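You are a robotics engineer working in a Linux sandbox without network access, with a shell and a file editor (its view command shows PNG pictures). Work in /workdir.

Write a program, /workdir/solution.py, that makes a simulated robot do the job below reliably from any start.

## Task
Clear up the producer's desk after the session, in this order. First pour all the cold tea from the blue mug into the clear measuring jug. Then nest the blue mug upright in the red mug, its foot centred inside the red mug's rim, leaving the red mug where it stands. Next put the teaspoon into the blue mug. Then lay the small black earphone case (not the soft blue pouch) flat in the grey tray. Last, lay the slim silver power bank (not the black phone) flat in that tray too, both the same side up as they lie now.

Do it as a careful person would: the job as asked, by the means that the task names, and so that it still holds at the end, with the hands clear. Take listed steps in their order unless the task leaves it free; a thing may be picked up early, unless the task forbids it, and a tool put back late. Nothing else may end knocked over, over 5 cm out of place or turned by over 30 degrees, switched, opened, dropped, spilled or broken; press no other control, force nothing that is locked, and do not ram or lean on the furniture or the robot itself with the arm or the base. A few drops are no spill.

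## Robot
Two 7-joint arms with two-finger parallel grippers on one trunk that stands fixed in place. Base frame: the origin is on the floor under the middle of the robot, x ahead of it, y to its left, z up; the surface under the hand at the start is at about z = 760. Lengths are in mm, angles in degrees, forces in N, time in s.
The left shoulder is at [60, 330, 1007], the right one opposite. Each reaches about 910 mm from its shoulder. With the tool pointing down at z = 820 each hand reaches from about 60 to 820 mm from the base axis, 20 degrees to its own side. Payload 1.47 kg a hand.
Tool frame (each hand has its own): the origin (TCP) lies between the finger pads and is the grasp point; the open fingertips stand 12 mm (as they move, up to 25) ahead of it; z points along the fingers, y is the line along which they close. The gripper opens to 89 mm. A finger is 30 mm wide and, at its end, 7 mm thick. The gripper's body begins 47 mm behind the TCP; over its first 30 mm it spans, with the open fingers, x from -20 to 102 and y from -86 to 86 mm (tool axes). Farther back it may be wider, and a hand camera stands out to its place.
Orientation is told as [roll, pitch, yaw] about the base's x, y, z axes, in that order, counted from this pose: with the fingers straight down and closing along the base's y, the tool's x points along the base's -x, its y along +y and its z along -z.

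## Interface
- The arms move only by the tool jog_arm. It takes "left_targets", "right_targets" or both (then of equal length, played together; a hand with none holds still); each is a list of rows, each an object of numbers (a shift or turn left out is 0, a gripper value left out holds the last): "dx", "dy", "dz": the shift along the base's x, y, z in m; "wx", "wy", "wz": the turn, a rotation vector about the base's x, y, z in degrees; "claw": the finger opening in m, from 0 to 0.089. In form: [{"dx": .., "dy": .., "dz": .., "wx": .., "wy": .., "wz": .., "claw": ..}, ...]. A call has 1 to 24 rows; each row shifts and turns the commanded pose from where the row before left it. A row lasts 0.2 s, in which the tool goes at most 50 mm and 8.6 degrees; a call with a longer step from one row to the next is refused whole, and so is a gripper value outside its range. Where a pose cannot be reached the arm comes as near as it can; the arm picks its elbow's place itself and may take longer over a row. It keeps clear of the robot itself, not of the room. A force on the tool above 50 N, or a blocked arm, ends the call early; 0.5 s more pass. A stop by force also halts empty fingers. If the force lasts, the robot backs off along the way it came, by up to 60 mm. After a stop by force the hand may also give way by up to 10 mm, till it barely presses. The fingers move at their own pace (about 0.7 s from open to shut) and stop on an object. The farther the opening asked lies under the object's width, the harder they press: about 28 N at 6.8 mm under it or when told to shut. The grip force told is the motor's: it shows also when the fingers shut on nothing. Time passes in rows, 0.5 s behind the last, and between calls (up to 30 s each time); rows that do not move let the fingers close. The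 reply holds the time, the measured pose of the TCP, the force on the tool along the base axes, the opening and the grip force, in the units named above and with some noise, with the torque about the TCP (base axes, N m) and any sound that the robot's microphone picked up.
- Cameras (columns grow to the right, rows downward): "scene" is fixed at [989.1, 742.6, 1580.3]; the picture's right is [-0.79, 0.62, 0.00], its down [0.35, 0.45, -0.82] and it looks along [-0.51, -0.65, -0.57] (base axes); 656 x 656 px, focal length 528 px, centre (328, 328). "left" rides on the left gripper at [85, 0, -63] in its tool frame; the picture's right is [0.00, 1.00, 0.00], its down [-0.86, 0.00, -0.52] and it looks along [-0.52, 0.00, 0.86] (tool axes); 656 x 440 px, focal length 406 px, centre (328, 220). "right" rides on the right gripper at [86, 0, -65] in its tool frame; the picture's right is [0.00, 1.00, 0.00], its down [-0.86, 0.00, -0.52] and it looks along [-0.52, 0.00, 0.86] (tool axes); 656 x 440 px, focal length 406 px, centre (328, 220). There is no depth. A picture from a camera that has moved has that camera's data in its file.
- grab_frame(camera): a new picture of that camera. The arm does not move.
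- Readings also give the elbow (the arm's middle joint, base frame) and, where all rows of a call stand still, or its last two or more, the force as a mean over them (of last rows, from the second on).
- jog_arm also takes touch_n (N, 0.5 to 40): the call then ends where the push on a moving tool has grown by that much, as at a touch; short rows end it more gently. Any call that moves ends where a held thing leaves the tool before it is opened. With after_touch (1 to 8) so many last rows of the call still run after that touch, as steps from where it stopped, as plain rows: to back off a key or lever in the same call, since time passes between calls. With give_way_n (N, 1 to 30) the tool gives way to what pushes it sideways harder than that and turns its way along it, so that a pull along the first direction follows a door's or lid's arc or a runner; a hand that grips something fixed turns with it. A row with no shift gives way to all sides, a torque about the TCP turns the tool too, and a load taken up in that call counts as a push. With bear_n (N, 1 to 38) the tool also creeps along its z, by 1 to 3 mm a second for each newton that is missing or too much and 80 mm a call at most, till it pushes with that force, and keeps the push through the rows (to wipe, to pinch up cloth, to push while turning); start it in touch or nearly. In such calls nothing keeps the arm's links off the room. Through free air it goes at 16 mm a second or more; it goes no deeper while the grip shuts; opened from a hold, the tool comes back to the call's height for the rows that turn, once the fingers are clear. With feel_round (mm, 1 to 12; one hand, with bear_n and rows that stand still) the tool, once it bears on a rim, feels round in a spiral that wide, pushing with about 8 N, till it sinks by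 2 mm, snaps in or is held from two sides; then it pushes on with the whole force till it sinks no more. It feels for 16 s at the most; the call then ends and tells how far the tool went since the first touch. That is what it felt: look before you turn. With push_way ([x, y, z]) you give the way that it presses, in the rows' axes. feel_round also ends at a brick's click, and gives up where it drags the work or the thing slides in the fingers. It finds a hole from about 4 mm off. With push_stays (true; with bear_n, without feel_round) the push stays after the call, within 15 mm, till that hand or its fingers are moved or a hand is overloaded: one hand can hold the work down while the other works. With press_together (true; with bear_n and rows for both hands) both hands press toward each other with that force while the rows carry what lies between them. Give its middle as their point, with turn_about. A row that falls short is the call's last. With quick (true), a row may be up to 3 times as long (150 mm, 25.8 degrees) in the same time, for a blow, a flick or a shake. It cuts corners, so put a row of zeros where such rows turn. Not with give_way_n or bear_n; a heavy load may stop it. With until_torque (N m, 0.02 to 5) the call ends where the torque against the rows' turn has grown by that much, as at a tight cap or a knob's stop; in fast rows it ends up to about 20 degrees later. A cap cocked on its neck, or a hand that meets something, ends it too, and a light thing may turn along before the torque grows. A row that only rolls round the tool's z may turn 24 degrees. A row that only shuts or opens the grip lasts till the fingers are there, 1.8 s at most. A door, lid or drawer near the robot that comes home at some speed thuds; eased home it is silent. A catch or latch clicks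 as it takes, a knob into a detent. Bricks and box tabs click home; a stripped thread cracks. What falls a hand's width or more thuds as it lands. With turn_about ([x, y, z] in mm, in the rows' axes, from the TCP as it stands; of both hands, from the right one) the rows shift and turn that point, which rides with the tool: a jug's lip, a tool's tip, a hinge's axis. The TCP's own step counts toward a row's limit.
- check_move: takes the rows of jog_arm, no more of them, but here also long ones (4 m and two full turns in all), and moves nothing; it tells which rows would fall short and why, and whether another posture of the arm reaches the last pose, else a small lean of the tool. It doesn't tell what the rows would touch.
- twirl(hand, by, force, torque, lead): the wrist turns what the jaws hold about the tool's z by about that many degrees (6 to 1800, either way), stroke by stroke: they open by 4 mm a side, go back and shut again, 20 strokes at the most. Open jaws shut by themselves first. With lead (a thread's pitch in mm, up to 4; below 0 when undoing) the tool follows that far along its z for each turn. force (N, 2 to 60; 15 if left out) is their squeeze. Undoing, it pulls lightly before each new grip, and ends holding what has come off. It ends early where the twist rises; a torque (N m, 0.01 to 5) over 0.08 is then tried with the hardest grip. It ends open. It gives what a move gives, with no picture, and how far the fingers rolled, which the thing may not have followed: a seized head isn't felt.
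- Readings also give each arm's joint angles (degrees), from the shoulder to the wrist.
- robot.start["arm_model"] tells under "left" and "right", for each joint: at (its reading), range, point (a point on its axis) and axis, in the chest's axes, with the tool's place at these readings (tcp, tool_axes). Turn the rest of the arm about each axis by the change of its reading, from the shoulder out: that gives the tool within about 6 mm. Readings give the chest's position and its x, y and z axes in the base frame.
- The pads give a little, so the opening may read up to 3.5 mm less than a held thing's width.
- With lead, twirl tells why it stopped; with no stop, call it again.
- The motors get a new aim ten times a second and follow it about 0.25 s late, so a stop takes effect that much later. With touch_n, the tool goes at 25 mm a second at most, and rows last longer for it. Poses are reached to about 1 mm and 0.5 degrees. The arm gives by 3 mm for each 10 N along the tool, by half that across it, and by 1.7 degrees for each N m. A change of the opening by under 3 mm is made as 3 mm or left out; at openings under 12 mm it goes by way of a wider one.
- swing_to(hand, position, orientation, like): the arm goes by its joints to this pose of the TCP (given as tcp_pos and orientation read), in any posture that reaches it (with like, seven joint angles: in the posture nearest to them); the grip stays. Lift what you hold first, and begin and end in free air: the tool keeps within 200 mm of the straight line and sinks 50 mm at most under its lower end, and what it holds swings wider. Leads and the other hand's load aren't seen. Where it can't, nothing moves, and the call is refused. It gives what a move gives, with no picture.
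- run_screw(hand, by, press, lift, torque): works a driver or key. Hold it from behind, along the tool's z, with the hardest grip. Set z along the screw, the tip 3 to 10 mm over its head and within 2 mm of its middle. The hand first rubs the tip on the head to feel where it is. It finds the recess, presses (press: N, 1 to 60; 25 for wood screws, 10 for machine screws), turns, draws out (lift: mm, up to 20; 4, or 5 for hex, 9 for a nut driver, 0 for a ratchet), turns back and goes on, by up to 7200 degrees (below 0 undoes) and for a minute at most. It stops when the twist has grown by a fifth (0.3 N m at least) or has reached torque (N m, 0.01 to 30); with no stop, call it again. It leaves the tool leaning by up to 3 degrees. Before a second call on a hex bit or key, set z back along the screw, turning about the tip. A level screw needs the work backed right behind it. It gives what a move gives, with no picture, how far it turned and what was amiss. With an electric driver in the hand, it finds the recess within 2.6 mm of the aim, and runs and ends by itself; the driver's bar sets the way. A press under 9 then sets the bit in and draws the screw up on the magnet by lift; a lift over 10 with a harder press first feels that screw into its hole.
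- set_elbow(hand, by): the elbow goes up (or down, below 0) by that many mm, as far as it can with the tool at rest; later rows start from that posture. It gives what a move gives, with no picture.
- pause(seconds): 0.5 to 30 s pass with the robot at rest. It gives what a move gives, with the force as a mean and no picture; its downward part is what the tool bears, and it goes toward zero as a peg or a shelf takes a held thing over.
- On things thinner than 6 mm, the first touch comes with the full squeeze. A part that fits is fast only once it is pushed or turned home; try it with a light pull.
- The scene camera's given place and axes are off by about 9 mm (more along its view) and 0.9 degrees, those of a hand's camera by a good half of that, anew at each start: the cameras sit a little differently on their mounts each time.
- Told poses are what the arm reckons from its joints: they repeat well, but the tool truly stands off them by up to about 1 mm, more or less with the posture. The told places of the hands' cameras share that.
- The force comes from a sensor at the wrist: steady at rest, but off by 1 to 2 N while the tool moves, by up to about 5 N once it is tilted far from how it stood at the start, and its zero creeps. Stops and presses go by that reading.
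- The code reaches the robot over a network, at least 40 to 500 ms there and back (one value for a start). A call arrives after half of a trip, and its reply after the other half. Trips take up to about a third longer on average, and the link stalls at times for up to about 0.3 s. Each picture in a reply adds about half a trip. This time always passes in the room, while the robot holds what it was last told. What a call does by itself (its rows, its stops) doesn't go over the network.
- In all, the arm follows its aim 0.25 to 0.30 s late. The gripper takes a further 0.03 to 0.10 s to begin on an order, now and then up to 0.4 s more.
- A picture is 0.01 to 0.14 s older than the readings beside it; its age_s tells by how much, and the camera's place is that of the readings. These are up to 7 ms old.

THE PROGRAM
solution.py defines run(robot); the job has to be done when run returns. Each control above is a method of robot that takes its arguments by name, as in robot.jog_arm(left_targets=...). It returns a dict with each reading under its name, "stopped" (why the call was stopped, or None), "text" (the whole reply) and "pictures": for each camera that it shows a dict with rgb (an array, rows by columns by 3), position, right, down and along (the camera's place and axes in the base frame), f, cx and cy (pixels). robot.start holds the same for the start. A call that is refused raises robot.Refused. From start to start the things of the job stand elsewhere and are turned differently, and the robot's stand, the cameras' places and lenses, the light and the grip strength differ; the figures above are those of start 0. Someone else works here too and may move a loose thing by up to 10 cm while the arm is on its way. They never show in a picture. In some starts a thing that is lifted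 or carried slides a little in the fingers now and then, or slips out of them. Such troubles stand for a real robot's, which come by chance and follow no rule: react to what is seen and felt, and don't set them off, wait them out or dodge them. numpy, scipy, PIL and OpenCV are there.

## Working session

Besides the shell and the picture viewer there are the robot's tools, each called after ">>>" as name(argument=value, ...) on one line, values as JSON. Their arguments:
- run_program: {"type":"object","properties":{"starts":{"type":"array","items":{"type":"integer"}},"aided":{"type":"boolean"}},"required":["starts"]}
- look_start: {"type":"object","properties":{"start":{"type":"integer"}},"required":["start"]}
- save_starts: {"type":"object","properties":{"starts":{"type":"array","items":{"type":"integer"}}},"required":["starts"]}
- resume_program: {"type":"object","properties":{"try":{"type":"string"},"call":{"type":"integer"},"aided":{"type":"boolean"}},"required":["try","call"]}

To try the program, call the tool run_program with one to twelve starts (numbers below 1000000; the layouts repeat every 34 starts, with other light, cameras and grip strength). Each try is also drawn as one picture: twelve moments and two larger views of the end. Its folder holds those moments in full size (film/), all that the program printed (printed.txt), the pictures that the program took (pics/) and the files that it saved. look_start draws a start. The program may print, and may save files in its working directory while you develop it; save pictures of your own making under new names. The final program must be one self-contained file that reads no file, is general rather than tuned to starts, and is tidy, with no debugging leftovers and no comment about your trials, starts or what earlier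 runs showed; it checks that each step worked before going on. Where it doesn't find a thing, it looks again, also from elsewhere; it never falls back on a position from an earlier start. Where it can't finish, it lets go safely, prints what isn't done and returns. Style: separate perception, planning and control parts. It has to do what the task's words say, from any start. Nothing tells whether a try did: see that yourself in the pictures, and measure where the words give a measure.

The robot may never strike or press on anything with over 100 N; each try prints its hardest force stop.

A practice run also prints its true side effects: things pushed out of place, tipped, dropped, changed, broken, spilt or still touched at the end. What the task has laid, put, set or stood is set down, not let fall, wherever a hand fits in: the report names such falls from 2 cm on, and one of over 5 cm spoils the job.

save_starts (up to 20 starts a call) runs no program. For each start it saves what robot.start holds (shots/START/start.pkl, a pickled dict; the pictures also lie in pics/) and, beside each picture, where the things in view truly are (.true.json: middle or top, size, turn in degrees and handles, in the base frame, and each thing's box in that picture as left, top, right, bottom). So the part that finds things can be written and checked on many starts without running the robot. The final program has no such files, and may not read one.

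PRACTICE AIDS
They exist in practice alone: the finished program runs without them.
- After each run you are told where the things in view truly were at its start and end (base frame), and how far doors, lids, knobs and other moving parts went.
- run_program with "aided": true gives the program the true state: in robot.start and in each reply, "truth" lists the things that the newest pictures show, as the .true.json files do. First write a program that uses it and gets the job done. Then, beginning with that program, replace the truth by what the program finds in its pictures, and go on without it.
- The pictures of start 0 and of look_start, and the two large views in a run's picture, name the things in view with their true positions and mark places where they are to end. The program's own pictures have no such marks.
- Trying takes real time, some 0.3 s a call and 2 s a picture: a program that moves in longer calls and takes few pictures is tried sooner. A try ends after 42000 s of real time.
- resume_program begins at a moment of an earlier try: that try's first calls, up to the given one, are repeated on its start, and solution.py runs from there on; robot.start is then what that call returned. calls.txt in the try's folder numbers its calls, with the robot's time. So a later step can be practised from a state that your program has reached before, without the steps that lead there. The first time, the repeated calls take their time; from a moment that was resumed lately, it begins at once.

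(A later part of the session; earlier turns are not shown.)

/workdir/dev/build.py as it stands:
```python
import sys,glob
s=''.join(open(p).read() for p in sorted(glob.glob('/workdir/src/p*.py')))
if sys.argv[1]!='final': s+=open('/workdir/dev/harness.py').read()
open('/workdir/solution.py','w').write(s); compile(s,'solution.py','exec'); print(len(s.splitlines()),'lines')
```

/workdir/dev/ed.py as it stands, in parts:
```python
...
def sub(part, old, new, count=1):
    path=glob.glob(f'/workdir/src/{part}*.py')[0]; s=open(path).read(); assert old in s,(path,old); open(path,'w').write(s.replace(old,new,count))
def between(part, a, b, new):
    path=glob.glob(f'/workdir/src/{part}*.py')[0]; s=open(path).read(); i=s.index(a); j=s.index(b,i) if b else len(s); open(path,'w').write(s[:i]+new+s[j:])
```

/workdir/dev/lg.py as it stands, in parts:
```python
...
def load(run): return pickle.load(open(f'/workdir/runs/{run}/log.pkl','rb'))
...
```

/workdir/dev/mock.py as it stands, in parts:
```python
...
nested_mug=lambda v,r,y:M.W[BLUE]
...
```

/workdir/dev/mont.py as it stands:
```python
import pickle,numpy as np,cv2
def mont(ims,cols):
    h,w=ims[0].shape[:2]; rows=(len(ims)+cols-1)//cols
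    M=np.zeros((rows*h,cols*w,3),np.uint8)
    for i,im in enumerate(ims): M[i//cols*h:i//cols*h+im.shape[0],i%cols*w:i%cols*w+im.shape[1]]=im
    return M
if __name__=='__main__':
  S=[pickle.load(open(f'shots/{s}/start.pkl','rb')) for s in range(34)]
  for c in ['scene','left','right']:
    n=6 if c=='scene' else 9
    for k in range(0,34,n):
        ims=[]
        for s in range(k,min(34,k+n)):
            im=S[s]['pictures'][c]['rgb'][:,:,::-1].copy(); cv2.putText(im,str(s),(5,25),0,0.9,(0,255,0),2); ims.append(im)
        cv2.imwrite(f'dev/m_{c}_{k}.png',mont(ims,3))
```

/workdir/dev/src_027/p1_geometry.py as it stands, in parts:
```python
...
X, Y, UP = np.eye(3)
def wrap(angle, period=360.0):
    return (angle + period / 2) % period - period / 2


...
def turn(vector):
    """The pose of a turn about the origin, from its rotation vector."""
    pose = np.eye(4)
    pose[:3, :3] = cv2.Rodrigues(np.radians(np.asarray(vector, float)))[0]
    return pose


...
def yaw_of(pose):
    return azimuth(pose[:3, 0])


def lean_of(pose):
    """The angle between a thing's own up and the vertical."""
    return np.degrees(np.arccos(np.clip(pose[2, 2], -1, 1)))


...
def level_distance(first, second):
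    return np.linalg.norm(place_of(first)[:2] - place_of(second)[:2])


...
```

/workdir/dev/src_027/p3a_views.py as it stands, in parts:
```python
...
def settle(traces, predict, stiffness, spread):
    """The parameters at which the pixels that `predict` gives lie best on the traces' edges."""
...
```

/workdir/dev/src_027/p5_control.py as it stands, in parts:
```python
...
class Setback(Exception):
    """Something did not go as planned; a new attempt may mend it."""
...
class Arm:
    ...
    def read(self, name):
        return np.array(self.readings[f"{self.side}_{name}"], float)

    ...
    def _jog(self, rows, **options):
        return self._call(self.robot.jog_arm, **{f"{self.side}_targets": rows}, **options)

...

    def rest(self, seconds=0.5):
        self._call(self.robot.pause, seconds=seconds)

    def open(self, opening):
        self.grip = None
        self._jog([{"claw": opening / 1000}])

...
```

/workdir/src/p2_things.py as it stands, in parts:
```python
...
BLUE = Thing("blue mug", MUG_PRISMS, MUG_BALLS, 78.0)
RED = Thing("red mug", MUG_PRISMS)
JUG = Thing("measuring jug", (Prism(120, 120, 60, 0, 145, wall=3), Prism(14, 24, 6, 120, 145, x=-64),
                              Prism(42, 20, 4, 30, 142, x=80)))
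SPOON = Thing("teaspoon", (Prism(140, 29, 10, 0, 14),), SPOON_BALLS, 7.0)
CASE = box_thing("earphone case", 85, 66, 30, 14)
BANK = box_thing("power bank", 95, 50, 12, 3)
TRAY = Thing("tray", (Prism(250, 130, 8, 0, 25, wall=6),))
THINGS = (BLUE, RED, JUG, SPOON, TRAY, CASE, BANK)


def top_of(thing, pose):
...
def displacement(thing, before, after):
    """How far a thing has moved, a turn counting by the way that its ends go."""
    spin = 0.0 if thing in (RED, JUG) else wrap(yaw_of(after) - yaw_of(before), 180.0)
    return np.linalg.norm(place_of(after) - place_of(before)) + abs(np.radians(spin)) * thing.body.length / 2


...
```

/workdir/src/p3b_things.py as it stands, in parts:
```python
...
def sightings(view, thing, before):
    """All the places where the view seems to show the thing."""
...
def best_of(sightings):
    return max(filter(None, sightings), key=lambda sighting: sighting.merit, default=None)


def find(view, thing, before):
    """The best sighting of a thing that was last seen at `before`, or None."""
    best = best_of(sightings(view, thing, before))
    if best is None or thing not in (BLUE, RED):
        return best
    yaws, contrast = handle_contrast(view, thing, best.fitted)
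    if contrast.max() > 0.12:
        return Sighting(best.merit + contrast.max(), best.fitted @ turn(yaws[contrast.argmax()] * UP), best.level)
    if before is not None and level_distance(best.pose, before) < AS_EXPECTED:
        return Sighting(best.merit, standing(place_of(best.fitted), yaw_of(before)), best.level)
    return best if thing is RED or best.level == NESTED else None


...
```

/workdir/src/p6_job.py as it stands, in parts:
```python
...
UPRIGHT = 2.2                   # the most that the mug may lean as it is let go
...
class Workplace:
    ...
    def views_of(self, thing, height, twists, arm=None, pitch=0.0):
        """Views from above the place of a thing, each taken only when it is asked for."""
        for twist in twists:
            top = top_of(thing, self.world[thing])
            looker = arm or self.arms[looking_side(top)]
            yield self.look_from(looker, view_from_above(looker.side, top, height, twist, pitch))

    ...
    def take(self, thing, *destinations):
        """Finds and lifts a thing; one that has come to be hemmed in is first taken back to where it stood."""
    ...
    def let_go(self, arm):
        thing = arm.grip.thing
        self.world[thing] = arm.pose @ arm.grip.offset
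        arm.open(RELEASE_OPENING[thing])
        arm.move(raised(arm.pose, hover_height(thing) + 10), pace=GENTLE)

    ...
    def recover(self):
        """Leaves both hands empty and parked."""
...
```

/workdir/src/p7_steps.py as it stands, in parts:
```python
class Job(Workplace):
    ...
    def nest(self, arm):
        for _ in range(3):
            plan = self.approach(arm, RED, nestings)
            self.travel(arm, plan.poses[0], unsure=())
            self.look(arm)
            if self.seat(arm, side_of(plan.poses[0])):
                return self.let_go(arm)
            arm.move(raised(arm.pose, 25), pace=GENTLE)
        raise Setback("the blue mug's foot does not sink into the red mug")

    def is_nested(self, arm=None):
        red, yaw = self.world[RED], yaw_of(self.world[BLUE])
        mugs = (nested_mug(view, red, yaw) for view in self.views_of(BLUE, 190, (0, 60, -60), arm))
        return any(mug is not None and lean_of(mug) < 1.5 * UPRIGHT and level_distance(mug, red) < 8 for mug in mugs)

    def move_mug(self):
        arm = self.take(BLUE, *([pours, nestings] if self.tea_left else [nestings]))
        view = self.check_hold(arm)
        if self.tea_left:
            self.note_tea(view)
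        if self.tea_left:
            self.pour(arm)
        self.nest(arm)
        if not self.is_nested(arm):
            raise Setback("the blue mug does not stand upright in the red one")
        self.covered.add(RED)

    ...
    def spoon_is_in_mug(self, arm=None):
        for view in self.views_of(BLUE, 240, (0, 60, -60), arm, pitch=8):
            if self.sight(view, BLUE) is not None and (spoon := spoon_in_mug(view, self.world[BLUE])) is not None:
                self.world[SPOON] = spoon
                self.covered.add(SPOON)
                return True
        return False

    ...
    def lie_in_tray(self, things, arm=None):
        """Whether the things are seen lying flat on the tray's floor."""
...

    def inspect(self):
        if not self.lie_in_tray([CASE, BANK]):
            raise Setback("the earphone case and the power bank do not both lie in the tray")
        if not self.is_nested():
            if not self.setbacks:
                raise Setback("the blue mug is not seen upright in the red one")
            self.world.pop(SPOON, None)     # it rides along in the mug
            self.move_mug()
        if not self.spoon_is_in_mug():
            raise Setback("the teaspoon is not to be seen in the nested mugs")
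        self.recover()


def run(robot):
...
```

```bash
cd /workdir; cat dev/resume.py dev/exp_rel.py dev/harness.py dev/ed.py; cat dev/mock.py; ls runs | tail -30
```

```text
"""dev build that begins at a step with the state that a run had at a call:  RUN CALL STEP [extra code]"""
import sys,subprocess; sys.path.insert(0,'dev')
from lg import *
run,n,step=sys.argv[1],int(sys.argv[2]),int(sys.argv[3]); extra=sys.argv[4] if len(sys.argv)>4 else ''
E=[e for e in load(run) if e['name']=='grab_frame']
upto=[e for e in E if e['n']<=n]; world={k:v.tolist() for k,v in upto[-1]['world'].items()}
first=[e for e in E if 'prepare' not in e['stack']][0]; homes={k:v.tolist() for k,v in first['world'].items()}
mounts={s:[e['mount'] for e in E if e['side']==s and e['mount'] is not None][-1] for s in('left','right')}
subprocess.run(['python','dev/build.py','dev'])
open('solution.py','a').write(f'''

_BY={{t.name:t for t in THINGS}}
def _prepare(s):
    s.world={{_BY[k]:np.array(v) for k,v in {world!r}.items()}}; s.homes={{_BY[k]:np.array(v) for k,v in {homes!r}.items()}}
    for k,v in {({k:v.tolist() for k,v in mounts.items()})!r}.items(): s.arms[k].mount=np.array(v)
    if {step}>1: s.tea_left=False; s.has_poured=True; s.covered.add(RED)
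    if {step}>2: s.covered.add(SPOON)
_Job.prepare=_prepare
if {step}>1: _Job.move_mug=lambda s:None
if {step}>2: _Job.stow_spoon=lambda s:None
{extra}
''')
"""RUN CALL variants"""
import sys,subprocess; sys.path.insert(0,'dev')
from lg import *
run,n=sys.argv[1],int(sys.argv[2]); e=[e for e in load(run) if e['name']=='grab_frame' and e['n']<=n][-1]
subprocess.run(['python','dev/build.py','final'])
open('solution.py','a').write(f'''

def run(robot):
    BY={{t.name:t for t in THINGS}}; job=Job(robot); job.tea_left=False
    job.world={{BY[k]:np.array(v) for k,v in {({k:v.tolist() for k,v in e['world'].items()})!r}.items()}}
    arm=job.arms[{e['side']!r}]; arm.mount=np.array({e['mount'].tolist()!r}); arm.grip=Grip(BLUE,np.array({e['grip'][1].tolist()!r}))
    side=side_of(arm.pose); res={{}}
    for cycle in range({int(sys.argv[4])}):
        for variant in {sys.argv[3].split(',')!r}:
            arm.move(raised(arm.pose,12),pace=GENTLE); job.look(arm)
            if not job.seat(arm,side): print('not seated'); continue
            grip=arm.grip; before=arm.pose@grip.offset; y=yaw_of(before); f=lambda p:np.round(np.degrees([p[:3,2]@heading(y),p[:3,2]@heading(y+90)]),1)
            f0=arm.read('mean force'); z0=arm.pose[2,3]; hand=arm.pose
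            if variant[0]=='b': arm._jog([{{}}]*8,bear_n=float(variant[1:]),push_way=[0,0,-1])
            if variant[0]=='g': arm._jog([{{}}]*8,bear_n=float(variant[1:]),push_way=[0,0,-1],give_way_n=1.5)
            if variant[0]=='d': arm._jog([{{'dz':-float(variant[1:])/1000}}])
            arm.rest(); df=arm.read('mean force')-f0; dz=arm.pose[2,3]-z0
            arm.open(89); v=arm.look(); p=held_mug(replace(v,grip=grip))
            M=[t for t in arm.readings['truth'] if t['name']=='mug']
            print(variant,'dF',np.round(df,1),'dz %.1f'%dz,f(before),'->',p is not None and f(p),[t['tilt'] for t in M],M[0]['centre'][2])
            if p is not None: res.setdefault(variant,[]).append(f(p)-f(before))
            arm.move(raised(hand,0.5),pace=GENTLE)
            if not arm.close_on(Grip(BLUE,inverse(arm.pose)@(p if p is not None else before))): print('missed'); return
    for k,v in res.items(): print(k,np.round(np.mean(v,0),2),np.round(np.std(v,0),2))
''')


# ---------------- practice harness
import pickle, time as _time, traceback
LOG = []; STATE = dict(truth=[], calls=0, known={}, err={})
NAMES = {'measuring jug': (JUG, 13.5, 0), 'teaspoon': (SPOON, 0, 0), 'earphone case': (CASE, 0, 90), 'slim power bank': (BANK, 0, 90), 'drive tray': (TRAY, 0, 0)}
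def true_poses(truth):
    out = {}; mugs = []
    for t in truth or []:
        if 'centre' not in t:
            if t['name'] == 'drive tray' and TRAY not in out: out[TRAY] = (standing([*t['top'][:2], DESK], t['yaw']), 0)
            continue
        c = np.array(t['centre'], float)
        if t['name'] == 'mug':
            p = c - 19 * heading(t['yaw']); p[2] = c[2] - 47.3; mugs.append((standing(p, t['yaw']), t['tilt']))
        elif t['name'] in NAMES:
            th, off, dy = NAMES[t['name']]; p = c - off * heading(t['yaw']); p[2] = c[2] - th.height / 2
            out[th] = (standing(p, t['yaw'] + dy), t['tilt'])
    K = STATE['known']
    if len(mugs) == 2: out[BLUE], out[RED] = mugs
    elif len(mugs) == 1 and RED in K:
        out[RED if np.linalg.norm(place_of(mugs[0][0]) - place_of(K[RED][0])) < 3 else BLUE] = mugs[0]
    for th, (p, tl) in out.items():
        if p[2, 3] < DESK + 1.2: p[2, 3] = DESK
    return out
class Spy:
    def __init__(s, robot): s._r = robot; s.start = robot.start; s.Refused = robot.Refused; s.job = None; s.last = robot.start; s.note(robot.start, 'start')
    def note(s, r, name):
        T = true_poses(r.get('truth')); K = STATE['known']
        for th, (p, tl) in T.items():
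            held = s.job and any(a.grip and a.grip.thing is th for a in s.job.arms.values())
            if th in K and not held and not K[th][2] and np.linalg.norm(place_of(p) - place_of(K[th][0])) > 3 and not (th is SPOON and p[2, 3] > 850):
                print('  TRUTH moved', th.name, np.round(place_of(K[th][0])), '->', np.round(place_of(p)), 'tilt', tl, 'call', STATE['calls'], name)
            K[th] = (p, tl, held)
        STATE['truth'] = r.get('truth'); STATE['T'] = T
    def __getattr__(s, name):
        f = getattr(s._r, name)
        def g(**kw):
            STATE['calls'] += 1
            r = f(**kw); s.note(r, name)
            if name not in ('grab_frame', 'check_move'): s.last = r
            e = dict(n=STATE['calls'], name=name, kw=kw, r={k: v for k, v in r.items() if k != 'pictures'}, stack=[x.name for x in traceback.extract_stack()[:-1] if x.name in STACK])
            if name == 'grab_frame':
                side = kw['camera']; a = s.job.arms[side]
                e.update(side=side, pic={k: v for k, v in r['pictures'][side].items() if k != 'rgb'}, hand=a.pose, opening=a.opening, mount=a.mount,
                         grip=a.grip and (a.grip.thing.name, a.grip.offset.copy()), world={t.name: p.copy() for t, p in s.job.world.items()},
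                         true={t.name: v for t, v in STATE['T'].items()}, known={t.name: v[:2] for t, v in STATE['known'].items()}, finds=[])
                STATE['e'] = e
            if name == 'check_move' and 'short' in r['text']: STATE['short'] = STATE.get('short', 0) + 1
            if r.get('stopped') and 'as much as' not in r['stopped']: print('  stop', STATE['calls'], r['stopped'][:110])
            LOG.append(e); return r
        return g
STACK = {'locate', 'calibrate', 'take', 'lift', 'put_back', 'approach', 'pour', 'nest', 'seat', 'is_nested', 'spoon_is_in_mug', 'lie_in_tray', 'stow_spoon', 'stow', 'hover_over', 'move_mug', 'prepare', 'inspect', 'recover', 'lower'}
def _spy(name, tell):
    f = globals()[name]
    def g(*a):
        r = f(*a); tell(r, *a); return r
    globals()[name] = g
def _note(what, r): STATE['e']['finds'].append((what, r))
def _found(r, view, thing, before):
    who = [x.name for x in traceback.extract_stack()]
    if 'take_stock' in who: return
    _note(thing.name, r and (r.merit, r.pose))
    if r is None and 'sight' in who and STATE['e']['stack'][-1] != 'pour': print('  miss', thing.name, STATE['calls'], STATE['e']['stack'][-1])
    if r and thing in STATE['T'] and ('sight' in who or r.merit > SURE):
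        d = level_distance(r.pose, STATE['T'][thing][0])
        if d > 5: print('  off', thing.name, round(d, 1), 'merit %.2f' % r.merit, STATE['calls'], STATE['e']['stack'][-1])
def _mug(what):
    def tell(r, view, *a):
        _note(what, r)
        if r is None: print('  miss', what, STATE['calls'], STATE['e']['stack'][-1])
        elif lean_of(r) > (1.8 if STATE['e']['stack'][-1] in ('seat', 'is_nested') else 5): print('  lean', what, round(lean_of(r), 1), 'true', STATE['T'].get(BLUE, (0, None))[1], STATE['calls'])
    return tell
_spy('find', _found); _spy('held_mug', _mug('held')); _spy('nested_mug', _mug('nested'))
_spy('calibrated_mount', lambda r, views: r is None and print('  no mount', STATE['calls'], len(views)))
_run, _Job = run, Job
def run(robot):
    spy = Spy(robot); t0 = _time.process_time()
    class J(_Job):
        def __init__(s, r): super().__init__(r); spy.job = s
        def attempt(s, step):
            ok = super().attempt(step); STATE.setdefault('steps', []).append(STATE['calls']); return ok
        def take_stock(s, views):
            super().take_stock(views); K = STATE['known']
            bad = {t.name: round(level_distance(s.world[t], K[t][0])) if t in s.world else None for t in THINGS if t in K and (t not in s.world or level_distance(s.world[t], K[t][0]) > 8)}
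            if bad: print('  stock', bad, STATE['calls'])
    globals()['Job'] = J
    try: _run(spy)
    finally:
        pickle.dump(LOG, open('log.pkl', 'wb')); print('  steps', STATE.get('steps'), 'tilts', [STATE['known'][t][1] for t in (BLUE, RED, CASE, BANK) if t in STATE['known']], 'short', STATE.get('short'), 'cpu %.0f' % (_time.process_time() - t0))
import glob
def sub(part, old, new, count=1):
    path=glob.glob(f'/workdir/src/{part}*.py')[0]; s=open(path).read(); assert old in s,(path,old); open(path,'w').write(s.replace(old,new,count))
def between(part, a, b, new):
    path=glob.glob(f'/workdir/src/{part}*.py')[0]; s=open(path).read(); i=s.index(a); j=s.index(b,i) if b else len(s); open(path,'w').write(s[:i]+new+s[j:])
"""kinematic mock: control flow + clearance along executed rows"""
import sys,time,glob,traceback; sys.path.insert(0,'dev')
for f in sorted(glob.glob('src/p*.py')): exec(compile(open(f).read(),f,'exec'))
from layouts import layout
def world_of(s):
    o=layout(s); W={}
    for k,t,z,d in(('blue',BLUE,DESK,0),('red',RED,DESK,0),('jug',JUG,DESK,0),('spoon',SPOON,DESK,0),('case',CASE,SLEEVE,90),('bank',BANK,DESK,90),('tray',TRAY,DESK,0)):
        W[t]=standing([*o[k][:2],z],np.degrees(o[k][2])+d)
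    return W
def cloud_of(t):
    return np.vstack([np.column_stack([np.c_[np.linspace(p.x-p.length/2,p.x+p.length/2,9),np.full(9,y*p.width/2*.8)],np.zeros(9)]) for p in t.prisms for y in(-1,0,1)])
def plan_gap(W,t,pose):
    c=apply(pose,cloud_of(t))
    return min(Prism(p.length,p.width,p.corner,-999,999,p.x).distance(apply(inverse(W[o]),c)).min() for o in W if o is not t for p in o.prisms)
class Mock:
    class Refused(Exception): pass
    def __init__(s,W,rng,moves):
        s.W,s.rng=W,rng; s.P={'left':hand_pose([307,90,1250],180),'right':hand_pose([342,-189,1258],180)}; s.gap={'left':89.,'right':89.}; s.held={}; s.n=0; s.tea=True
        s.near={}; s.moves=moves; s.start=s.reply(); s.far=0
    def reply(s,stopped=None,text=''):
        r=dict(stopped=stopped,text=text,pictures={'left':None,'right':None}); s.n+=1
        for h,p in s.P.items():
            r.update({h+'_tcp_pos':place_of(p).copy(),h+'_orientation':Rotation.from_matrix(p[:3,:3]@FINGERS_DOWN).as_euler('xyz',degrees=True),h+'_finger_gap':s.gap[h],h+'_finger_force':28*(h in s.held),
                      h+'_mean force':[0,0,0],h+'_joint angles':[0,0,0,0,0,0,(1 if h=='left' else -1)*getattr(s,'tw',{}).get(h,twist_of(h,p))]})
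        return r
    def pause(s,**k): return s.reply()
    def set_elbow(s,**k): return s.reply()
    def grab_frame(s,**k): return s.reply()
    def swing_to(s,hand,position,orientation,like):
        p=shift(position); p[:3,:3]=Rotation.from_euler('xyz',orientation,degrees=True).as_matrix()@FINGERS_DOWN; s.P[hand]=p; s.tw={**getattr(s,'tw',{}),hand:twist_of(hand,p)}; return s.reply()
    @staticmethod
    def step(p,row): return stepped(p,1000*np.array([row.get(k,0) for k in('dx','dy','dz')]),np.array([row.get(k,0.) for k in('wx','wy','wz')]))
    def check_move(s,**k):
        (key,rows),=k.items(); h=key[:-8]; p=s.P[h]
        for row in rows:
            p=s.step(p,row)
            if stretch(h,p)>648: return s.reply(text='fall short')
        return s.reply()
    def depth(s,h,p):
        if h not in s.held: return DESK-apply(p,[[a,b*7/2,fingertip(7)] for a in(-15,15) for b in(-1,1)])[:,2].min()
        t,off=s.held[h]; q=p@off
        if t is BLUE: d=level_distance(q,s.W[RED]); return (DESK if d>60 else NESTED if d<2 else DESK+95)-q[2,3]
        if t is SPOON: return (s.W[BLUE][2,3]+MUG_FLOOR if level_distance(q,s.W[BLUE])<40 else DESK)-apply(q,[[70,0,8],[-70,0,0]])[:,2].min()
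        return (DESK+TRAY_FLOOR if is_in_tray(t,standing([*place_of(q)[:2],DESK],yaw_of(q)),s.W[TRAY]) else s.W0[t][2,3])-q[2,3]
    def jog_arm(s,touch_n=None,**k):
        (key,rows),=k.items(); h=key[:-8]; assert 0<len(rows)<=24
        who=[x.name for x in traceback.extract_stack() if x.name in('locate','lift','approach','pour','nest','seat','hover_over','lie_in_tray','spoon_is_in_mug','is_nested','recover','park','stow','stow_spoon','prepare','let_go','lower')]
        for row in rows:
            p=s.step(s.P[h],row); m,w=step_between(s.P[h],p); assert np.linalg.norm(m)<=50.01 and np.linalg.norm(w)<8.6
            if 'claw' in row:
                s.gap[h]=1000*row['claw']
                if h in s.held:
                    t,_=s.held.pop(h)
                    if t is SPOON and s.W[t][2,3]>850: s.hide=s.n+2; s.W[t]=leaning_spoon(s.W[BLUE],azimuth(-s.W[t][:3,0]))
                else:
                    for t in(BLUE,SPOON,CASE,BANK):
                        if t in s.W and s.gap[h]<t.grip_width and level_distance(p,s.W[t])<50 and p[2,3]<s.W[t][2,3]+t.height+20: s.held[h]=(t,inverse(p)@s.W[t]); s.gap[h]=t.grip_width
            if touch_n and s.depth(h,p)>0:
                s.P[h]=raised(p,s.depth(h,p)); s.carry(h); return s.reply('touch')
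            if stretch(h,p)>648: s.far=max(s.far,stretch(h,p))
            s.tw[h]+=wrap(twist_of(h,p)-s.tw[h]); s.maxtw=max(getattr(s,'maxtw',0),abs(s.tw[h]))
            s.P[h]=p; s.carry(h)
            for t in s.W:
                g=clearance({t:s.W[t]},h,[p],np.zeros((0,4)))
                if g<25: s.near['arm',who[-1],t.name[-5:]]=min(round(g),s.near.get(('arm',who[-1],t.name[-5:]),99))
            if not touch_n and 'claw' not in row and who[-1:] not in(['let_go'],['seat'],['lift'],['lower'],['stow_spoon']) or who[-1:]==['lift']:
                b=Grip(*s.held[h]).balls() if h in s.held else hand_balls(s.gap[h])
                for t in s.W:
                    if h in s.held and t is s.held[h][0] or t is SPOON and s.n<getattr(s,'hide',0)+1: continue
                    if who[-1]=='lift' and h not in s.held and level_distance(p,s.W[t])<52: continue
                    g=clearance({t:s.W[t]},h,[p],b); key=(who[-1],t.name)
                    if g<7: s.near[key]=min(round(g),s.near.get(key,99))
        if who[-1:]==['hover_over'] and s.P[h][2,3]>s.W0[BANK][2,3]+100:
            for t in list(s.moves):
                if t in s.W and level_distance(s.P[h],s.W[t])<90:
                    s.moves.remove(t)
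                    for _ in range(200):
                        q=shift(s.rng.uniform(30,100)*heading(s.rng.uniform(0,360)))@s.W[t]
                        if plan_gap(s.W,t,q)>8 and 300<q[0,3]<760 and (t is not CASE or level_distance(q,s.W[t])<50): s.W[t]=q; break
        return s.reply()
    def carry(s,h):
        if h in s.held:
            t,off=s.held[h]; s.W[t]=s.P[h]@off
            if t is BLUE and lean_of(s.W[t])>100: s.tea=False
@dataclass
class View: picture:object; mount:object; hand:object; opening:object; grip:object
def find(view,t,before): return Sighting(1.,M.W[t].copy(),M.W[t][2,3]) if t in M.W else None
held_mug=lambda v:v.hand@v.grip.offset
nested_mug=lambda v,r,y:M.W[BLUE]
spoon_in_mug=lambda v,m:M.W[SPOON] if M.W[SPOON][2,3]>850 else None
has_tea=lambda v,p:M.tea
calibrated_mount=lambda v:np.eye(4)
if len(sys.argv)>3:
    _c=Workplace.choose
    def choose(self,options,arm=None):
        o=_c(self,options,arm); p=o.poses[1]; side=o.side or arm.side
        if o.grip: print('>',o.grip.thing.name[-6:],side[0],'c%.1f tilt%.0f tw%.0f d%.0f'%(o.cost,np.degrees(np.arccos(-p[2,2])),twist_of(side,p),stretch(side,p)),np.round(place_of(self.world[o.grip.thing])[:2]),round(yaw_of(self.world[o.grip.thing])),'mug',np.round(place_of(self.world[BLUE])[:2]),round(yaw_of(self.world[BLUE])),file=sys.stderr)
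        return o
    Workplace.choose=choose
import io,contextlib
for k in range(int(sys.argv[1]),int(sys.argv[2])):
    rng=np.random.default_rng(k); W=world_of(k%34); M=Mock(W,rng,[] if k<34 else [BLUE,SPOON,CASE,BANK]); M.W0=dict(W); t0=time.time(); o=io.StringIO()
    with contextlib.redirect_stdout(o): run(M)
    txt=[l[:45] for l in o.getvalue().splitlines() if 'cleared' not in l]
    if txt or M.near or M.far or len(sys.argv)>3: print(k,'calls',M.n,'%.0fs'%(time.time()-t0),'far',round(M.far),'tw',round(M.maxtw),M.near,txt[:2],txt[-1:] if len(txt)>2 else '',flush=True)
    if txt and len(sys.argv)>3: print({t.name[-6:]:(*np.round(place_of(p)[:2]).astype(int).tolist(),round(yaw_of(p))) for t,p in M.W.items()}); import pickle; pickle.dump({t.name:p for t,p in M.W.items()},open(f'dev/w{k}.pkl','wb'))
028_start118
028_start119
028_start120
028_start121
028_start122
029_start119
030_start119
031_start119
032_start123
032_start124
032_start125
032_start126
032_start127
032_start128
032_start129
032_start130
032_start131
032_start132
032_start133
033_start128
034_start128
035_start124
036_start124
037_start114
037_start122
037_start126
037_start128
038_start114
039_start126
040_start122
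```

```bash
cd /workdir; for r in 038_start114 039_start126 040_start122; do echo $r; cut -c1-150 runs/$r/printed.txt | head -40; done; cat dev/lg.py
```

```text
038_start114
n dF [0.2 0.1 0.3] dz 0.0 [-0.   0.2] -> [0.5 0.3] [1, 0] 899.0
b4 dF [0.4 0.1 3.3] dz -0.2 [-0.1 -0.1] -> [0.9 0.3] [1, 0] 899.0
d1.2 dF [ 1.  -1.2  3.9] dz -0.2 [0.3 0.3] -> [0.4 0.2] [1, 0] 899.0
b8 dF [-2.8 -1.2  7.9] dz -0.2 [0.3 0.1] -> [2.2 0.7] [3, 0] 898.0
g5 dF [0.3 1.1 4.8] dz -0.2 [0.3 0.1] -> [ 0.4 -0.1] [1, 0] 899.0
n dF [ 0. -0.  0.] dz 0.0 [-0.2  0.3] -> [1.1 0. ] [2, 0] 898.0
b4 dF [0.4 0.3 5.4] dz -0.2 [-0.6  0.3] -> [-0.6  0.2] [0, 0] 899.0
d1.2 dF [-0.9 -0.2  4. ] dz -0.2 [0.1 0. ] -> [0.1 0. ] [1, 0] 899.0
b8 dF [-1.9 -1.4  7.1] dz -0.2 [-0.2 -0.7] -> [ 1.  -0.4] [2, 0] 898.0
g5 dF [0.9 1.2 5.6] dz -0.1 [-0.  0.] -> [0.4 0.2] [1, 0] 899.0
n dF [ 0.1 -0.  -0. ] dz 0.0 [ 0.2 -0.1] -> [1.4 0.2] [2, 0] 898.0
b4 dF [-0.7 -0.5  5.2] dz -0.1 [ 0.1 -0.1] -> [ 0.2 -0.1] [1, 0] 899.0
d1.2 dF [0.8 0.9 2. ] dz -0.2 [0.  0.2] -> [0.5 0.3] [1, 0] 899.0
b8 dF [-1.6 -0.5  6.1] dz -0.5 [ 0.1 -0.1] -> [ 0.3 -0. ] [1, 0] 899.0
g5 dF [-1.2 -0.5  5.6] dz -0.1 [ 0.  -0.4] -> [-0.  -0.3] [1, 0] 899.0
n dF [0. 0. 0.] dz 0.0 [-0.1  0.2] -> [2.3 0.4] [2, 0] 898.0
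b4 dF [-0.  -0.2  3.1] dz -0.1 [ 0.5 -0.2] -> [ 0.9 -0.2] [1, 0] 899.0
d1.2 dF [-0.4 -0.   2. ] dz -0.1 [-0.1 -0.2] -> [ 0.8 -0.1] [1, 0] 899.0
b8 dF [-2.8 -1.5  8.1] dz 0.0 [-0.2 -0.1] -> [ 5.9 -0. ] [6, 0] 897.0
g5 dF [-1.   0.9  5.4] dz -0.1 [-0.4 -0.1] -> [-0.3  0. ] [1, 0] 899.0
n [1.35 0.08] [0.68 0.23]
b4 [0.38 0.08] [0.39 0.19]
d1.2 [0.38 0.02] [0.36 0.08]
b8 [2.35 0.27] [2.25 0.2 ]
g5 [0.15 0.05] [0.15 0.15]
039_start126
n dF [ 0.  -0.   0.1] dz 0.0 [ 0.  -0.2] -> [ 0.5 -0.1] [1, 0] 899.0
g5 dF [ 1.6 -0.5  5.7] dz -0.3 [ 0.  -0.2] -> [ 0.8 -0.1] [1, 0] 899.0
g3.5 dF [ 0.6 -0.4  3.2] dz -0.3 [-0.   0.1] -> [0.6 0.2] [1, 0] 899.0
n dF [-0.   0.1 -0.1] dz 0.0 [-0.  0.] -> [ 0.9 -0. ] [1, 0] 899.0
g5 dF [0.2 0.6 5.4] dz -0.2 [-0.5  0.2] -> [-0.5  0.1] [0, 0] 899.0
g3.5 dF [ 0.8 -0.2  3.2] dz -0.4 [-0.1  0.2] -> [0.2 0.1] [1, 0] 899.0
n dF [-0.  -0.  -0.1] dz 0.0 [-0.3 -0.5] -> [ 1.4 -0.3] [2, 0] 898.0
g5 dF [ 0.3 -0.   5.3] dz -0.3 [ 0.1 -0.3] -> [1.2 0.1] [2, 0] 898.0
g3.5 dF [ 0.1 -0.1  2.6] dz -0.1 [-0.2 -0. ] -> [0.7 0.2] [1, 0] 899.0
n dF [-0.   0.1  0. ] dz 0.0 [ 0.  -0.1] -> [ 1.7 -0.2] [2, 0] 898.0
g5 dF [ 0.4 -0.3  5.2] dz -0.3 [0.4 0.3] -> [1.1 0.3] [1, 0] 899.0
g3.5 dF [ 0.4 -0.1  2.8] dz -0.2 [-0.3  0.3] -> [-0.2  0.4] [0, 0] 899.0
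n dF [-0. -0. -0.] dz 0.0 [-0.3  0. ] -> [0.1 0.1] [1, 0] 899.0
g5 dF [0.  0.2 4.6] dz -0.4 [0.1 0. ] -> [0. 0.] [1, 0] 899.0
g3.5 dF [0.5 0.4 2.4] dz -0.6 [-0.5  0.4] -> [-0.1  0.5] [0, 0] 899.0
n [1.04 0.06] [0.56 0.1 ]
g5 [0.5  0.08] [0.47 0.17]
g3.5 [0.46 0.08] [0.27 0.1 ]
040_start122
n dF [ 0.  -0.1  0.2] dz 0.0 [-0.1 -0.7] -> [ 0.6 -0.7] [1, 0] 899.0
g5 dF [ 0.1 -0.3  4.8] dz -0.5 [-0.   0.1] -> [0.2 0.3] [1, 0] 899.0
g3.5 dF [ 0.3 -0.2  5.5] dz -0.3 [-0.3 -0.1] -> [-0.3 -0. ] [1, 0] 899.0
n dF [ 0.  -0.   0.1] dz 0.0 [0.1 0.2] -> [1.  0.3] [2, 0] 898.0
g5 dF [-0.1  0.9  6. ] dz -0.2 [-0.2 -0.2] -> [ 0.4 -0.3] [1, 0] 899.0
g3.5 dF [ 0.7 -0.4  5.2] dz -0.2 [-0.   0.1] -> [-0.   0.1] [1, 0] 899.0
n dF [0. 0. 0.] dz 0.0 [-0.   0.1] -> [0.1 0. ] [1, 0] 899.0
g5 dF [ 1.  -0.2  5.6] dz -0.2 [0.2 0.1] -> [0.6 0.4] [1, 0] 899.0
g3.5 dF [ 0.2 -0.5  5.4] dz -0.2 [-0.1  0.4] -> [-0.1  0.4] [1, 0] 899.0
n dF [0.1 0.  0. ] dz 0.0 [-0.1  0. ] -> [0.1 0.4] [1, 0] 899.0
g5 dF [0.5 0.8 4.8] dz -0.1 [ 0.2 -0.2] -> [ 0.3 -0.4] [1, 0] 899.0
g3.5 dF [2.1 1.5 5.4] dz -0.2 [0.  0.1] -> [0.4 0.2] [1, 0] 899.0
n dF [ 0.1  0.  -0. ] dz 0.0 [-0.1  0.1] -> [ 0.4 -0.1] [1, 0] 899.0
g5 dF [1.5 0.3 5.6] dz -0.2 [ 0.1 -0.1] -> [ 0.4 -0. ] [1, 0] 899.0
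g3.5 dF [-0.   0.5  4.3] dz -0.5 [0.  0.2] -> [-0.1 -0.1] [1, 0] 899.0
n [0.48 0.04] [0.3  0.21]
g5 [0.32 0.06] [0.17 0.19]
g3.5 [ 0.06 -0.02] [0.17 0.15]
import pickle,glob,cv2,sys,numpy as np
sys.path.insert(0,'/workdir/dev')
from mont import mont
def load(run): return pickle.load(open(f'/workdir/runs/{run}/log.pkl','rb'))
def rgb(run,e): return np.ascontiguousarray(cv2.imread(e['file'])[:,:,::-1])
def frames(run):
    E=[e for e in load(run) if e['name']=='grab_frame']
    F=sorted((f for f in glob.glob(f'/workdir/runs/{run}/pics/*.png') if not f.split('/')[-1].startswith('000_')),key=lambda f:int(f.split('/')[-1].split('_')[0]))
    assert len(E)==len(F),(len(E),len(F))
    for e,f in zip(E,F): e['file']=f; e['run']=run; assert e['side'] in f.split('/')[-1]
    return E
def sheet(items,cols=5,scale=.5,gamma=.75,out='/workdir/dev/v.png'):
    ims=[]
    for run,e in items:
        im=(255*(rgb(run,e)[:,:,::-1]/255.)**gamma).astype(np.uint8); im=cv2.resize(im,None,fx=scale,fy=scale,interpolation=cv2.INTER_AREA)
        cv2.putText(im,f"{run[4:]} {e['n']} {'/'.join(e['stack'][-2:])}",(3,14),0,0.45,(0,255,0),1); ims.append(im)
    cv2.imwrite(out,mont(ims,cols))
def calls(run,a=0,b=9999):
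    for e in load(run):
        if a<=e['n']<=b and e['name'] not in('grab_frame','check_move'):
            r=e['r']; k=e['kw']; h='left' if 'left_targets' in k or k.get('hand')=='left' else 'right'
            print(e['n'],e['name'][:3],h[0],len(k.get(h+'_targets',[])),r['time_s'],r[h+'_tcp_pos'],'J',np.round(r[h+'_joint angles']).astype(int).tolist(),'el',round(r[h+'_elbow'][2]),'F',r.get(h+'_mean force',r[h+'_contact_force']),'g',r[h+'_finger_gap'],'T' if r['stopped'] else '')
if __name__=='__main__':
    run=sys.argv[2]
    if sys.argv[1]=='c': calls(run,*map(int,sys.argv[3:]))
    else:
        a,b=map(int,sys.argv[3:5]) if len(sys.argv)>3 else (0,9999)
        sheet([(run,e) for e in frames(run) if a<=e['n']<=b])
```

```bash
cd /workdir; export OMP_NUM_THREADS=1; cat > /tmp/e1.py <<'EOF'
exec(open('/workdir/dev/ed.py').read())
sub('p2','''spin = 0.0 if thing in (RED, JUG) else wrap(yaw_of(after) - yaw_of(before), 180.0)''','''spin = 0.0 if thing in (RED, JUG) else wrap(yaw_of(after) - yaw_of(before))''')
sub('p2','''THINGS = (BLUE, RED, JUG, SPOON, TRAY, CASE, BANK)
''','''THINGS = (BLUE, RED, JUG, SPOON, TRAY, CASE, BANK)
TWO_ENDED = (TRAY, CASE, BANK)      # these have the same shape after half a turn
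''')
sub('p3b','''    best = best_of(sightings(view, thing, before))
    if best is None or thing not in (BLUE, RED):
        return best
''','''    best = best_of(sightings(view, thing, before))
    if best and before is not None and thing in TWO_ENDED and best.fitted[:3, 0] @ before[:3, 0] < 0:
        return replace(best, fitted=best.fitted @ turn(180 * UP))
    if best is None or thing not in (BLUE, RED):
        return best
''')
sub('p5','''    def rest(self, seconds=0.5):''','''    def settle(self):
        """Presses the held thing lightly onto its support, giving way sideways, so that it stays put when let go."""
        self._jog([{}] * 8, bear_n=4.0, push_way=[0, 0, -1], give_way_n=1.5)
        self.rest()

    def rest(self, seconds=0.5):''')
sub('p7','''                return self.let_go(arm)
''','''                arm.settle()
                return self.let_go(arm)
''')
between('p7','    def is_nested(','    def move_mug','''    def is_nested(self, most_lean, arm=None):
        red, yaw = self.world[RED], yaw_of(self.world[BLUE])
        mugs = (nested_mug(view, red, yaw) for view in self.views_of(BLUE, 190, (0, 60, -60), arm))
        return any(mug is not None and lean_of(mug) < most_lean and level_distance(mug, red) < 8 for mug in mugs)

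''')
sub('p7','if not self.is_nested(arm):','if not self.is_nested(1.5 * UPRIGHT, arm):')
between('p7','    def inspect(','def run(','''    def nest_anew(self):
        arm = self.take(BLUE)
        del self.world[SPOON]       # it rides along in the mug
        self.nest(arm)

    def inspect(self):
        if not self.lie_in_tray([CASE, BANK]):
            raise Setback("the earphone case and the power bank do not both lie in the tray")
        if not self.spoon_is_in_mug():
            raise Setback("the teaspoon is not to be seen in the blue mug")
        if not self.is_nested(2.5 * UPRIGHT):
            if self.setbacks:
                self.nest_anew()
            raise Setback("the blue mug was not seen upright in the red one")
        self.recover()


''')
EOF
python /tmp/e1.py; sed -i 's/def jog_arm(s,touch_n=None,\*\*k):/def jog_arm(s,touch_n=None,bear_n=None,push_way=None,give_way_n=None,**k):/' dev/mock.py
python dev/build.py final; python dev/lint.py; (python dev/mock.py 0 34 > /tmp/m1.txt 2>&1 &) ; timeout 550 python dev/mock.py 34 60; cat /tmp/m1.txt; tail -30 runs/032_start128/calls.txt | cut -c1-140
```

```text
1915 lines
used once: ['__post_init__']
long: []
[]
34 calls 263 9s far 0 tw 117 {('nest', 'red mug'): -2} [] 
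35 calls 263 9s far 0 tw 117 {('nest', 'red mug'): -2} [] 
36 calls 262 8s far 0 tw 118 {('lift', 'teaspoon'): 1, ('nest', 'red mug'): -2} [] 
37 calls 262 9s far 0 tw 117 {('nest', 'red mug'): -2} [] 
38 calls 263 9s far 0 tw 102 {('nest', 'red mug'): -2, ('lift', 'tray'): 7} [] 
39 calls 280 10s far 0 tw 117 {('nest', 'red mug'): -2} [] 
40 calls 301 10s far 0 tw 102 {('nest', 'red mug'): -2} ['Setback: no way is in reach'] 
41 calls 265 9s far 0 tw 102 {('nest', 'red mug'): -2} [] 
42 calls 260 8s far 0 tw 118 {('nest', 'red mug'): -2} [] 
43 calls 261 9s far 0 tw 102 {('nest', 'red mug'): -2} [] 
44 calls 266 10s far 0 tw 117 {('nest', 'red mug'): -2} [] 
45 calls 259 9s far 0 tw 102 {('nest', 'red mug'): -2} [] 
46 calls 265 9s far 0 tw 117 {('nest', 'red mug'): -2} [] 
47 calls 261 9s far 0 tw 117 {('nest', 'red mug'): -2} [] 
48 calls 266 9s far 0 tw 118 {('nest', 'red mug'): -2} [] 
49 calls 262 9s far 0 tw 117 {('nest', 'red mug'): -2} [] 
50 calls 261 9s far 0 tw 118 {('nest', 'red mug'): -2} [] 
51 calls 264 8s far 0 tw 135 {('nest', 'red mug'): -2} [] 
52 calls 263 9s far 0 tw 150 {('nest', 'red mug'): -2} [] 
53 calls 256 8s far 0 tw 117 {('nest', 'red mug'): -2} [] 
54 calls 259 9s far 0 tw 117 {('nest', 'red mug'): -2} [] 
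55 calls 268 10s far 0 tw 165 {('nest', 'red mug'): -2} [] 
56 calls 270 10s far 0 tw 103 {('nest', 'red mug'): -2} [] 
57 calls 258 9s far 0 tw 118 {('nest', 'red mug'): -2} [] 
58 calls 267 10s far 0 tw 154 {('nest', 'red mug'): -2, ('lift', 'tray'): 1} [] 
59 calls 269 10s far 0 tw 119 {('nest', 'red mug'): -2} [] 
0 calls 240 8s far 0 tw 117 {('nest', 'red mug'): -2} [] 
1 calls 237 8s far 0 tw 117 {('nest', 'red mug'): -2} [] 
2 calls 238 7s far 0 tw 118 {('nest', 'red mug'): -2} [] 
3 calls 233 7s far 0 tw 117 {('nest', 'red mug'): -2} [] 
4 calls 239 8s far 0 tw 102 {('nest', 'red mug'): -2} [] 
5 calls 247 8s far 0 tw 117 {('nest', 'red mug'): -2} [] 
6 calls 241 7s far 0 tw 102 {('nest', 'red mug'): -2} [] 
7 calls 240 7s far 0 tw 102 {('nest', 'red mug'): -2} [] 
8 calls 234 6s far 0 tw 118 {('nest', 'red mug'): -2} [] 
9 calls 239 7s far 0 tw 102 {('nest', 'red mug'): -2} [] 
10 calls 240 8s far 0 tw 117 {('nest', 'red mug'): -2} [] 
11 calls 238 7s far 0 tw 102 {('nest', 'red mug'): -2} [] 
12 calls 242 8s far 0 tw 117 {('nest', 'red mug'): -2} [] 
13 calls 236 7s far 0 tw 117 {('nest', 'red mug'): -2} [] 
14 calls 243 8s far 0 tw 118 {('nest', 'red mug'): -2} [] 
15 calls 236 8s far 0 tw 117 {('nest', 'red mug'): -2} [] 
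16 calls 239 7s far 0 tw 118 {('nest', 'red mug'): -2} [] 
17 calls 242 7s far 0 tw 127 {('nest', 'red mug'): -2} [] 
18 calls 237 7s far 0 tw 146 {('nest', 'red mug'): -2} [] 
19 calls 233 7s far 0 tw 117 {('nest', 'red mug'): -2} [] 
20 calls 236 7s far 0 tw 117 {('nest', 'red mug'): -2, ('arm', 'lift', 'spoon'): 17, ('arm', 'lift', 'e mug'): 18} [] 
21 calls 234 8s far 0 tw 117 {('nest', 'red mug'): -2} [] 
22 calls 240 8s far 0 tw 103 {('nest', 'red mug'): -2} [] 
23 calls 242 8s far 0 tw 118 {('nest', 'red mug'): -2} [] 
24 calls 236 7s far 0 tw 119 {('nest', 'red mug'): -2} [] 
25 calls 247 8s far 0 tw 114 {('nest', 'red mug'): -2} [] 
26 calls 239 7s far 0 tw 103 {('nest', 'red mug'): -2} [] 
27 calls 239 8s far 0 tw 102 {('nest', 'red mug'): -2} [] 
28 calls 243 8s far 0 tw 118 {('nest', 'red mug'): -2} [] 
29 calls 243 8s far 0 tw 111 {('nest', 'red mug'): -2} [] 
30 calls 241 7s far 0 tw 118 {('nest', 'red mug'): -2} [] 
31 calls 236 8s far 0 tw 117 {('nest', 'red mug'): -2, ('lift', 'tray'): 6} [] 
279 425.9 s pause
280 426.0 s grab_frame
281 426.3 s check_move
282 427.6 s jog_arm
283 430.5 s jog_arm
284 433.3 s jog_arm
285 434.5 s jog_arm
286 436.2 s jog_arm
287 437.1 s jog_arm
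288 439.1 s jog_arm
289 440.2 s pause
290 440.3 s grab_frame
291 442.7 s jog_arm
292 445.9 s jog_arm
293 448.6 s jog_arm
294 449.7 s pause
295 449.8 s grab_frame
296 452.9 s jog_arm
297 454.7 s jog_arm
298 455.8 s pause
299 455.9 s grab_frame
300 458.5 s jog_arm
301 459.5 s set_elbow
302 460.6 s pause
303 460.8 s grab_frame
304 463.6 s jog_arm
305 466.8 s jog_arm
306 467.9 s pause
307 468.0 s grab_frame
308 470.3 s jog_arm
```

```bash
cd /workdir; export OMP_NUM_THREADS=1; grep -n "TWO_ENDED\|def settle\|nest_anew" src/*.py; sed -i "s/who\[-1:\] not in(\['let_go'\]/bear_n is None and who[-1:] not in(['let_go']/" dev/mock.py; grep -n "bear_n" dev/mock.py | cut -c1-200; cat runs/032_start128/printed.txt; ls runs/032_start128; python - <<'EOF'
import sys; sys.path.insert(0,'dev')
from lg import *
E=[e for e in load('037_start128') if e['name']=='grab_frame']
print([(e['n'],e['stack'][-2:]) for e in E][-12:])
print({k:np.round(v[:3,3]).tolist() for k,v in E[-1]['world'].items()})
EOF
```

```text
src/p2_things.py:83:TWO_ENDED = (TRAY, CASE, BANK)      # these have the same shape after half a turn
src/p3a_views.py:204:def settle(traces, predict, stiffness, spread):
src/p3b_things.py:212:    if best and before is not None and thing in TWO_ENDED and best.fitted[:3, 0] @ before[:3, 0] < 0:
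src/p5_control.py:173:    def settle(self):
src/p7_steps.py:174:    def nest_anew(self):
src/p7_steps.py:186:                self.nest_anew()
45:    def jog_arm(s,touch_n=None,bear_n=None,push_way=None,give_way_n=None,**k):
66:            if not touch_n and 'claw' not in row and bear_n is None and who[-1:] not in(['let_go'],['seat'],['lift'],['lower'],['stow_spoon']) or who[-1:]==['lift']:
Setback: the fingers met something above the power bank
The desk is cleared.
calls.txt
film
film.png
pics
printed.txt
solution.py
[(225, ['lift', 'hover_over']), (228, ['lift', 'hover_over']), (238, ['stow', 'approach']), (250, ['stow', 'lie_in_tray']), (254, ['take', 'locate']), (261, ['lift', 'hover_over']), (264, ['lift', 'hover_over']), (277, ['stow', 'approach']), (295, ['stow', 'lie_in_tray']), (297, ['inspect', 'lie_in_tray']), (302, ['inspect', 'is_nested']), (305, ['inspect', 'spoon_is_in_mug'])]
{'blue mug': [566.0, -162.0, 852.0], 'red mug': [568.0, -160.0, 760.0], 'measuring jug': [455.0, -347.0, 760.0], 'teaspoon': [587.0, -174.0, 919.0], 'tray': [430.0, 130.0, 760.0], 'earphone case': [430.0, 67.0, 762.0], 'power bank': [429.0, 177.0, 761.0]}
```

```bash
cd /workdir; export OMP_NUM_THREADS=1; sed -i 's/def settle(self):/def press_down(self):/' src/p5_control.py; sed -i 's/arm.settle()/arm.press_down()/' src/p7_steps.py; sed -i "s/'inspect', 'recover'/'inspect', 'nest_anew', 'recover'/" dev/harness.py; python dev/resume.py 037_start128 297 5 "_Job.stow=lambda s,t:None"; tail -12 solution.py | cut -c1-150
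```

```text
2005 lines


_BY={t.name:t for t in THINGS}
def _prepare(s):
    s.world={_BY[k]:np.array(v) for k,v in {'blue mug': [[-0.6371272373754314, 0.7707586414658941, 0.0, 566.3123330290571], [-0.770758641465894, -0.63
    for k,v in {'left': [[0.9999898928543968, -0.002846244126607388, -0.003480385528041213, -0.7468717815064725], [0.002867869272654024, 0.99997651636
    if 5>1: s.tea_left=False; s.has_poured=True; s.covered.add(RED)
    if 5>2: s.covered.add(SPOON)
_Job.prepare=_prepare
if 5>1: _Job.move_mug=lambda s:None
if 5>2: _Job.stow_spoon=lambda s:None
_Job.stow=lambda s,t:None
```

>>> resume_program(try="032_start128", call=299, aided=true)

```text
start 128: the program ran to its end; ended at 599 s after 97 calls; force stops 0; side effects: none; picture: runs/041_start128/film.png
truly, at the start (base frame, mm): mug middle [450.0, -168.0, 807.0], turned -90.0 degrees; measuring jug middle [450.0, -356.0, 832.0], turned -115.0 degrees; mug middle [568.0, -141.0, 807.0], turned 86.0 degrees; teaspoon middle [323.0, -81.0, 767.0], turned -88.0 degrees; earphone case middle [333.0, 511.0, 809.0], turned -108.0 degrees; drive tray top [430.0, 130.0, 763.0], turned -90.0 degrees; slim power bank middle [684.0, 37.0, 766.0], turned 144.0 degrees; drive tray middle [430.0, 130.0, 772.0], turned -90.0 degrees
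truly, at the end (base frame, mm): mug middle [557.0, -170.0, 903.0], turned -130.0 degrees; measuring jug middle [450.0, -356.0, 832.0], turned -115.0 degrees; mug middle [568.0, -142.0, 807.0], turned 87.0 degrees; teaspoon middle [577.0, -149.0, 913.0], turned -132.0 degrees; earphone case middle [431.0, 68.0, 779.0], turned -180.0 degrees; drive tray top [430.0, 130.0, 763.0], turned -90.0 degrees; slim power bank middle [430.0, 185.0, 770.0], turned 179.0 degrees; right light bar middle [862.0, -392.0, 1091.0], turned -90.0 degrees; mobile phone middle [425.0, 319.0, 764.0], turned -93.0 degrees; microphone preamp pad switch middle [776.0, -533.0, 878.0], turned to -7.0 degrees (shut -7.0, open 7.0); soft pouch middle [437.0, 626.0, 809.0]
truly, parts that move: right light bar power key slides from 0 (shut) to 3 (open) mm: -0 at the start, -0 to -0 on the way, -0 at the end; microphone preamp gain knob turns from 0 (shut) to 270 (open) degrees: -0 at the start, -0 to -0 on the way, -0 at the end; headphone amplifier singer level knob turns from 0 (shut) to 270 (open) degrees: -0 at the start, -0 to -0 on the way, -0 at the end; headphone amplifier drums level knob turns from 0 (shut) to 270 (open) degrees: -0 at the start, -0 to -0 on the way, -0 at the end; wide screen power key slides from 0 (shut) to 3 (open) mm: -0 at the start, -0 to -0 on the way, -0 at the end; microphone preamp pad switch turns from -7 (shut) to 7 (open) degrees: -7 at the start, -7 to -7 on the way, -7 at the end
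  miss blue mug 8 spoon_is_in_mug
  miss blue mug 12 spoon_is_in_mug
  miss blue mug 16 spoon_is_in_mug
Setback: the teaspoon is not to be seen in the blue mug
  miss blue mug 24 spoon_is_in_mug
  miss blue mug 28 spoon_is_in_mug
  miss blue mug 32 spoon_is_in_mug
Setback: the teaspoon is not to be seen in the blue mug
  miss blue mug 40 spoon_is_in_mug
  miss blue mug 44 spoon_is_in_mug
  miss blue mug 48 spoon_is_in_mug
Setback: the teaspoon is not to be seen in the blue mug
  miss blue mug 56 spoon_is_in_mug
  miss blue mug 60 spoon_is_in_mug
  miss blue mug 64 spoon_is_in_mug
Setback: the teaspoon is not to be seen in the blue mug
  miss blue mug 72 spoon_is_in_mug
  miss blue mug 76 spoon_is_in_mug
  miss blue mug 80 spoon_is_in_mug
Setback: the teaspoon is not to be seen in the blue mug
  miss blue mug 88 spoon_is_in_mug
  miss blue mug 92 spoon_is_in_mug
  miss blue mug 96 spoon_is_in_mug
Setback: the teaspoon is not to be seen in the blue mug
Not done: seeing that all still holds
  steps [0, 0, 0, 0, 0, 97] tilts [13, 0, 0, 0] short None cpu 6
```

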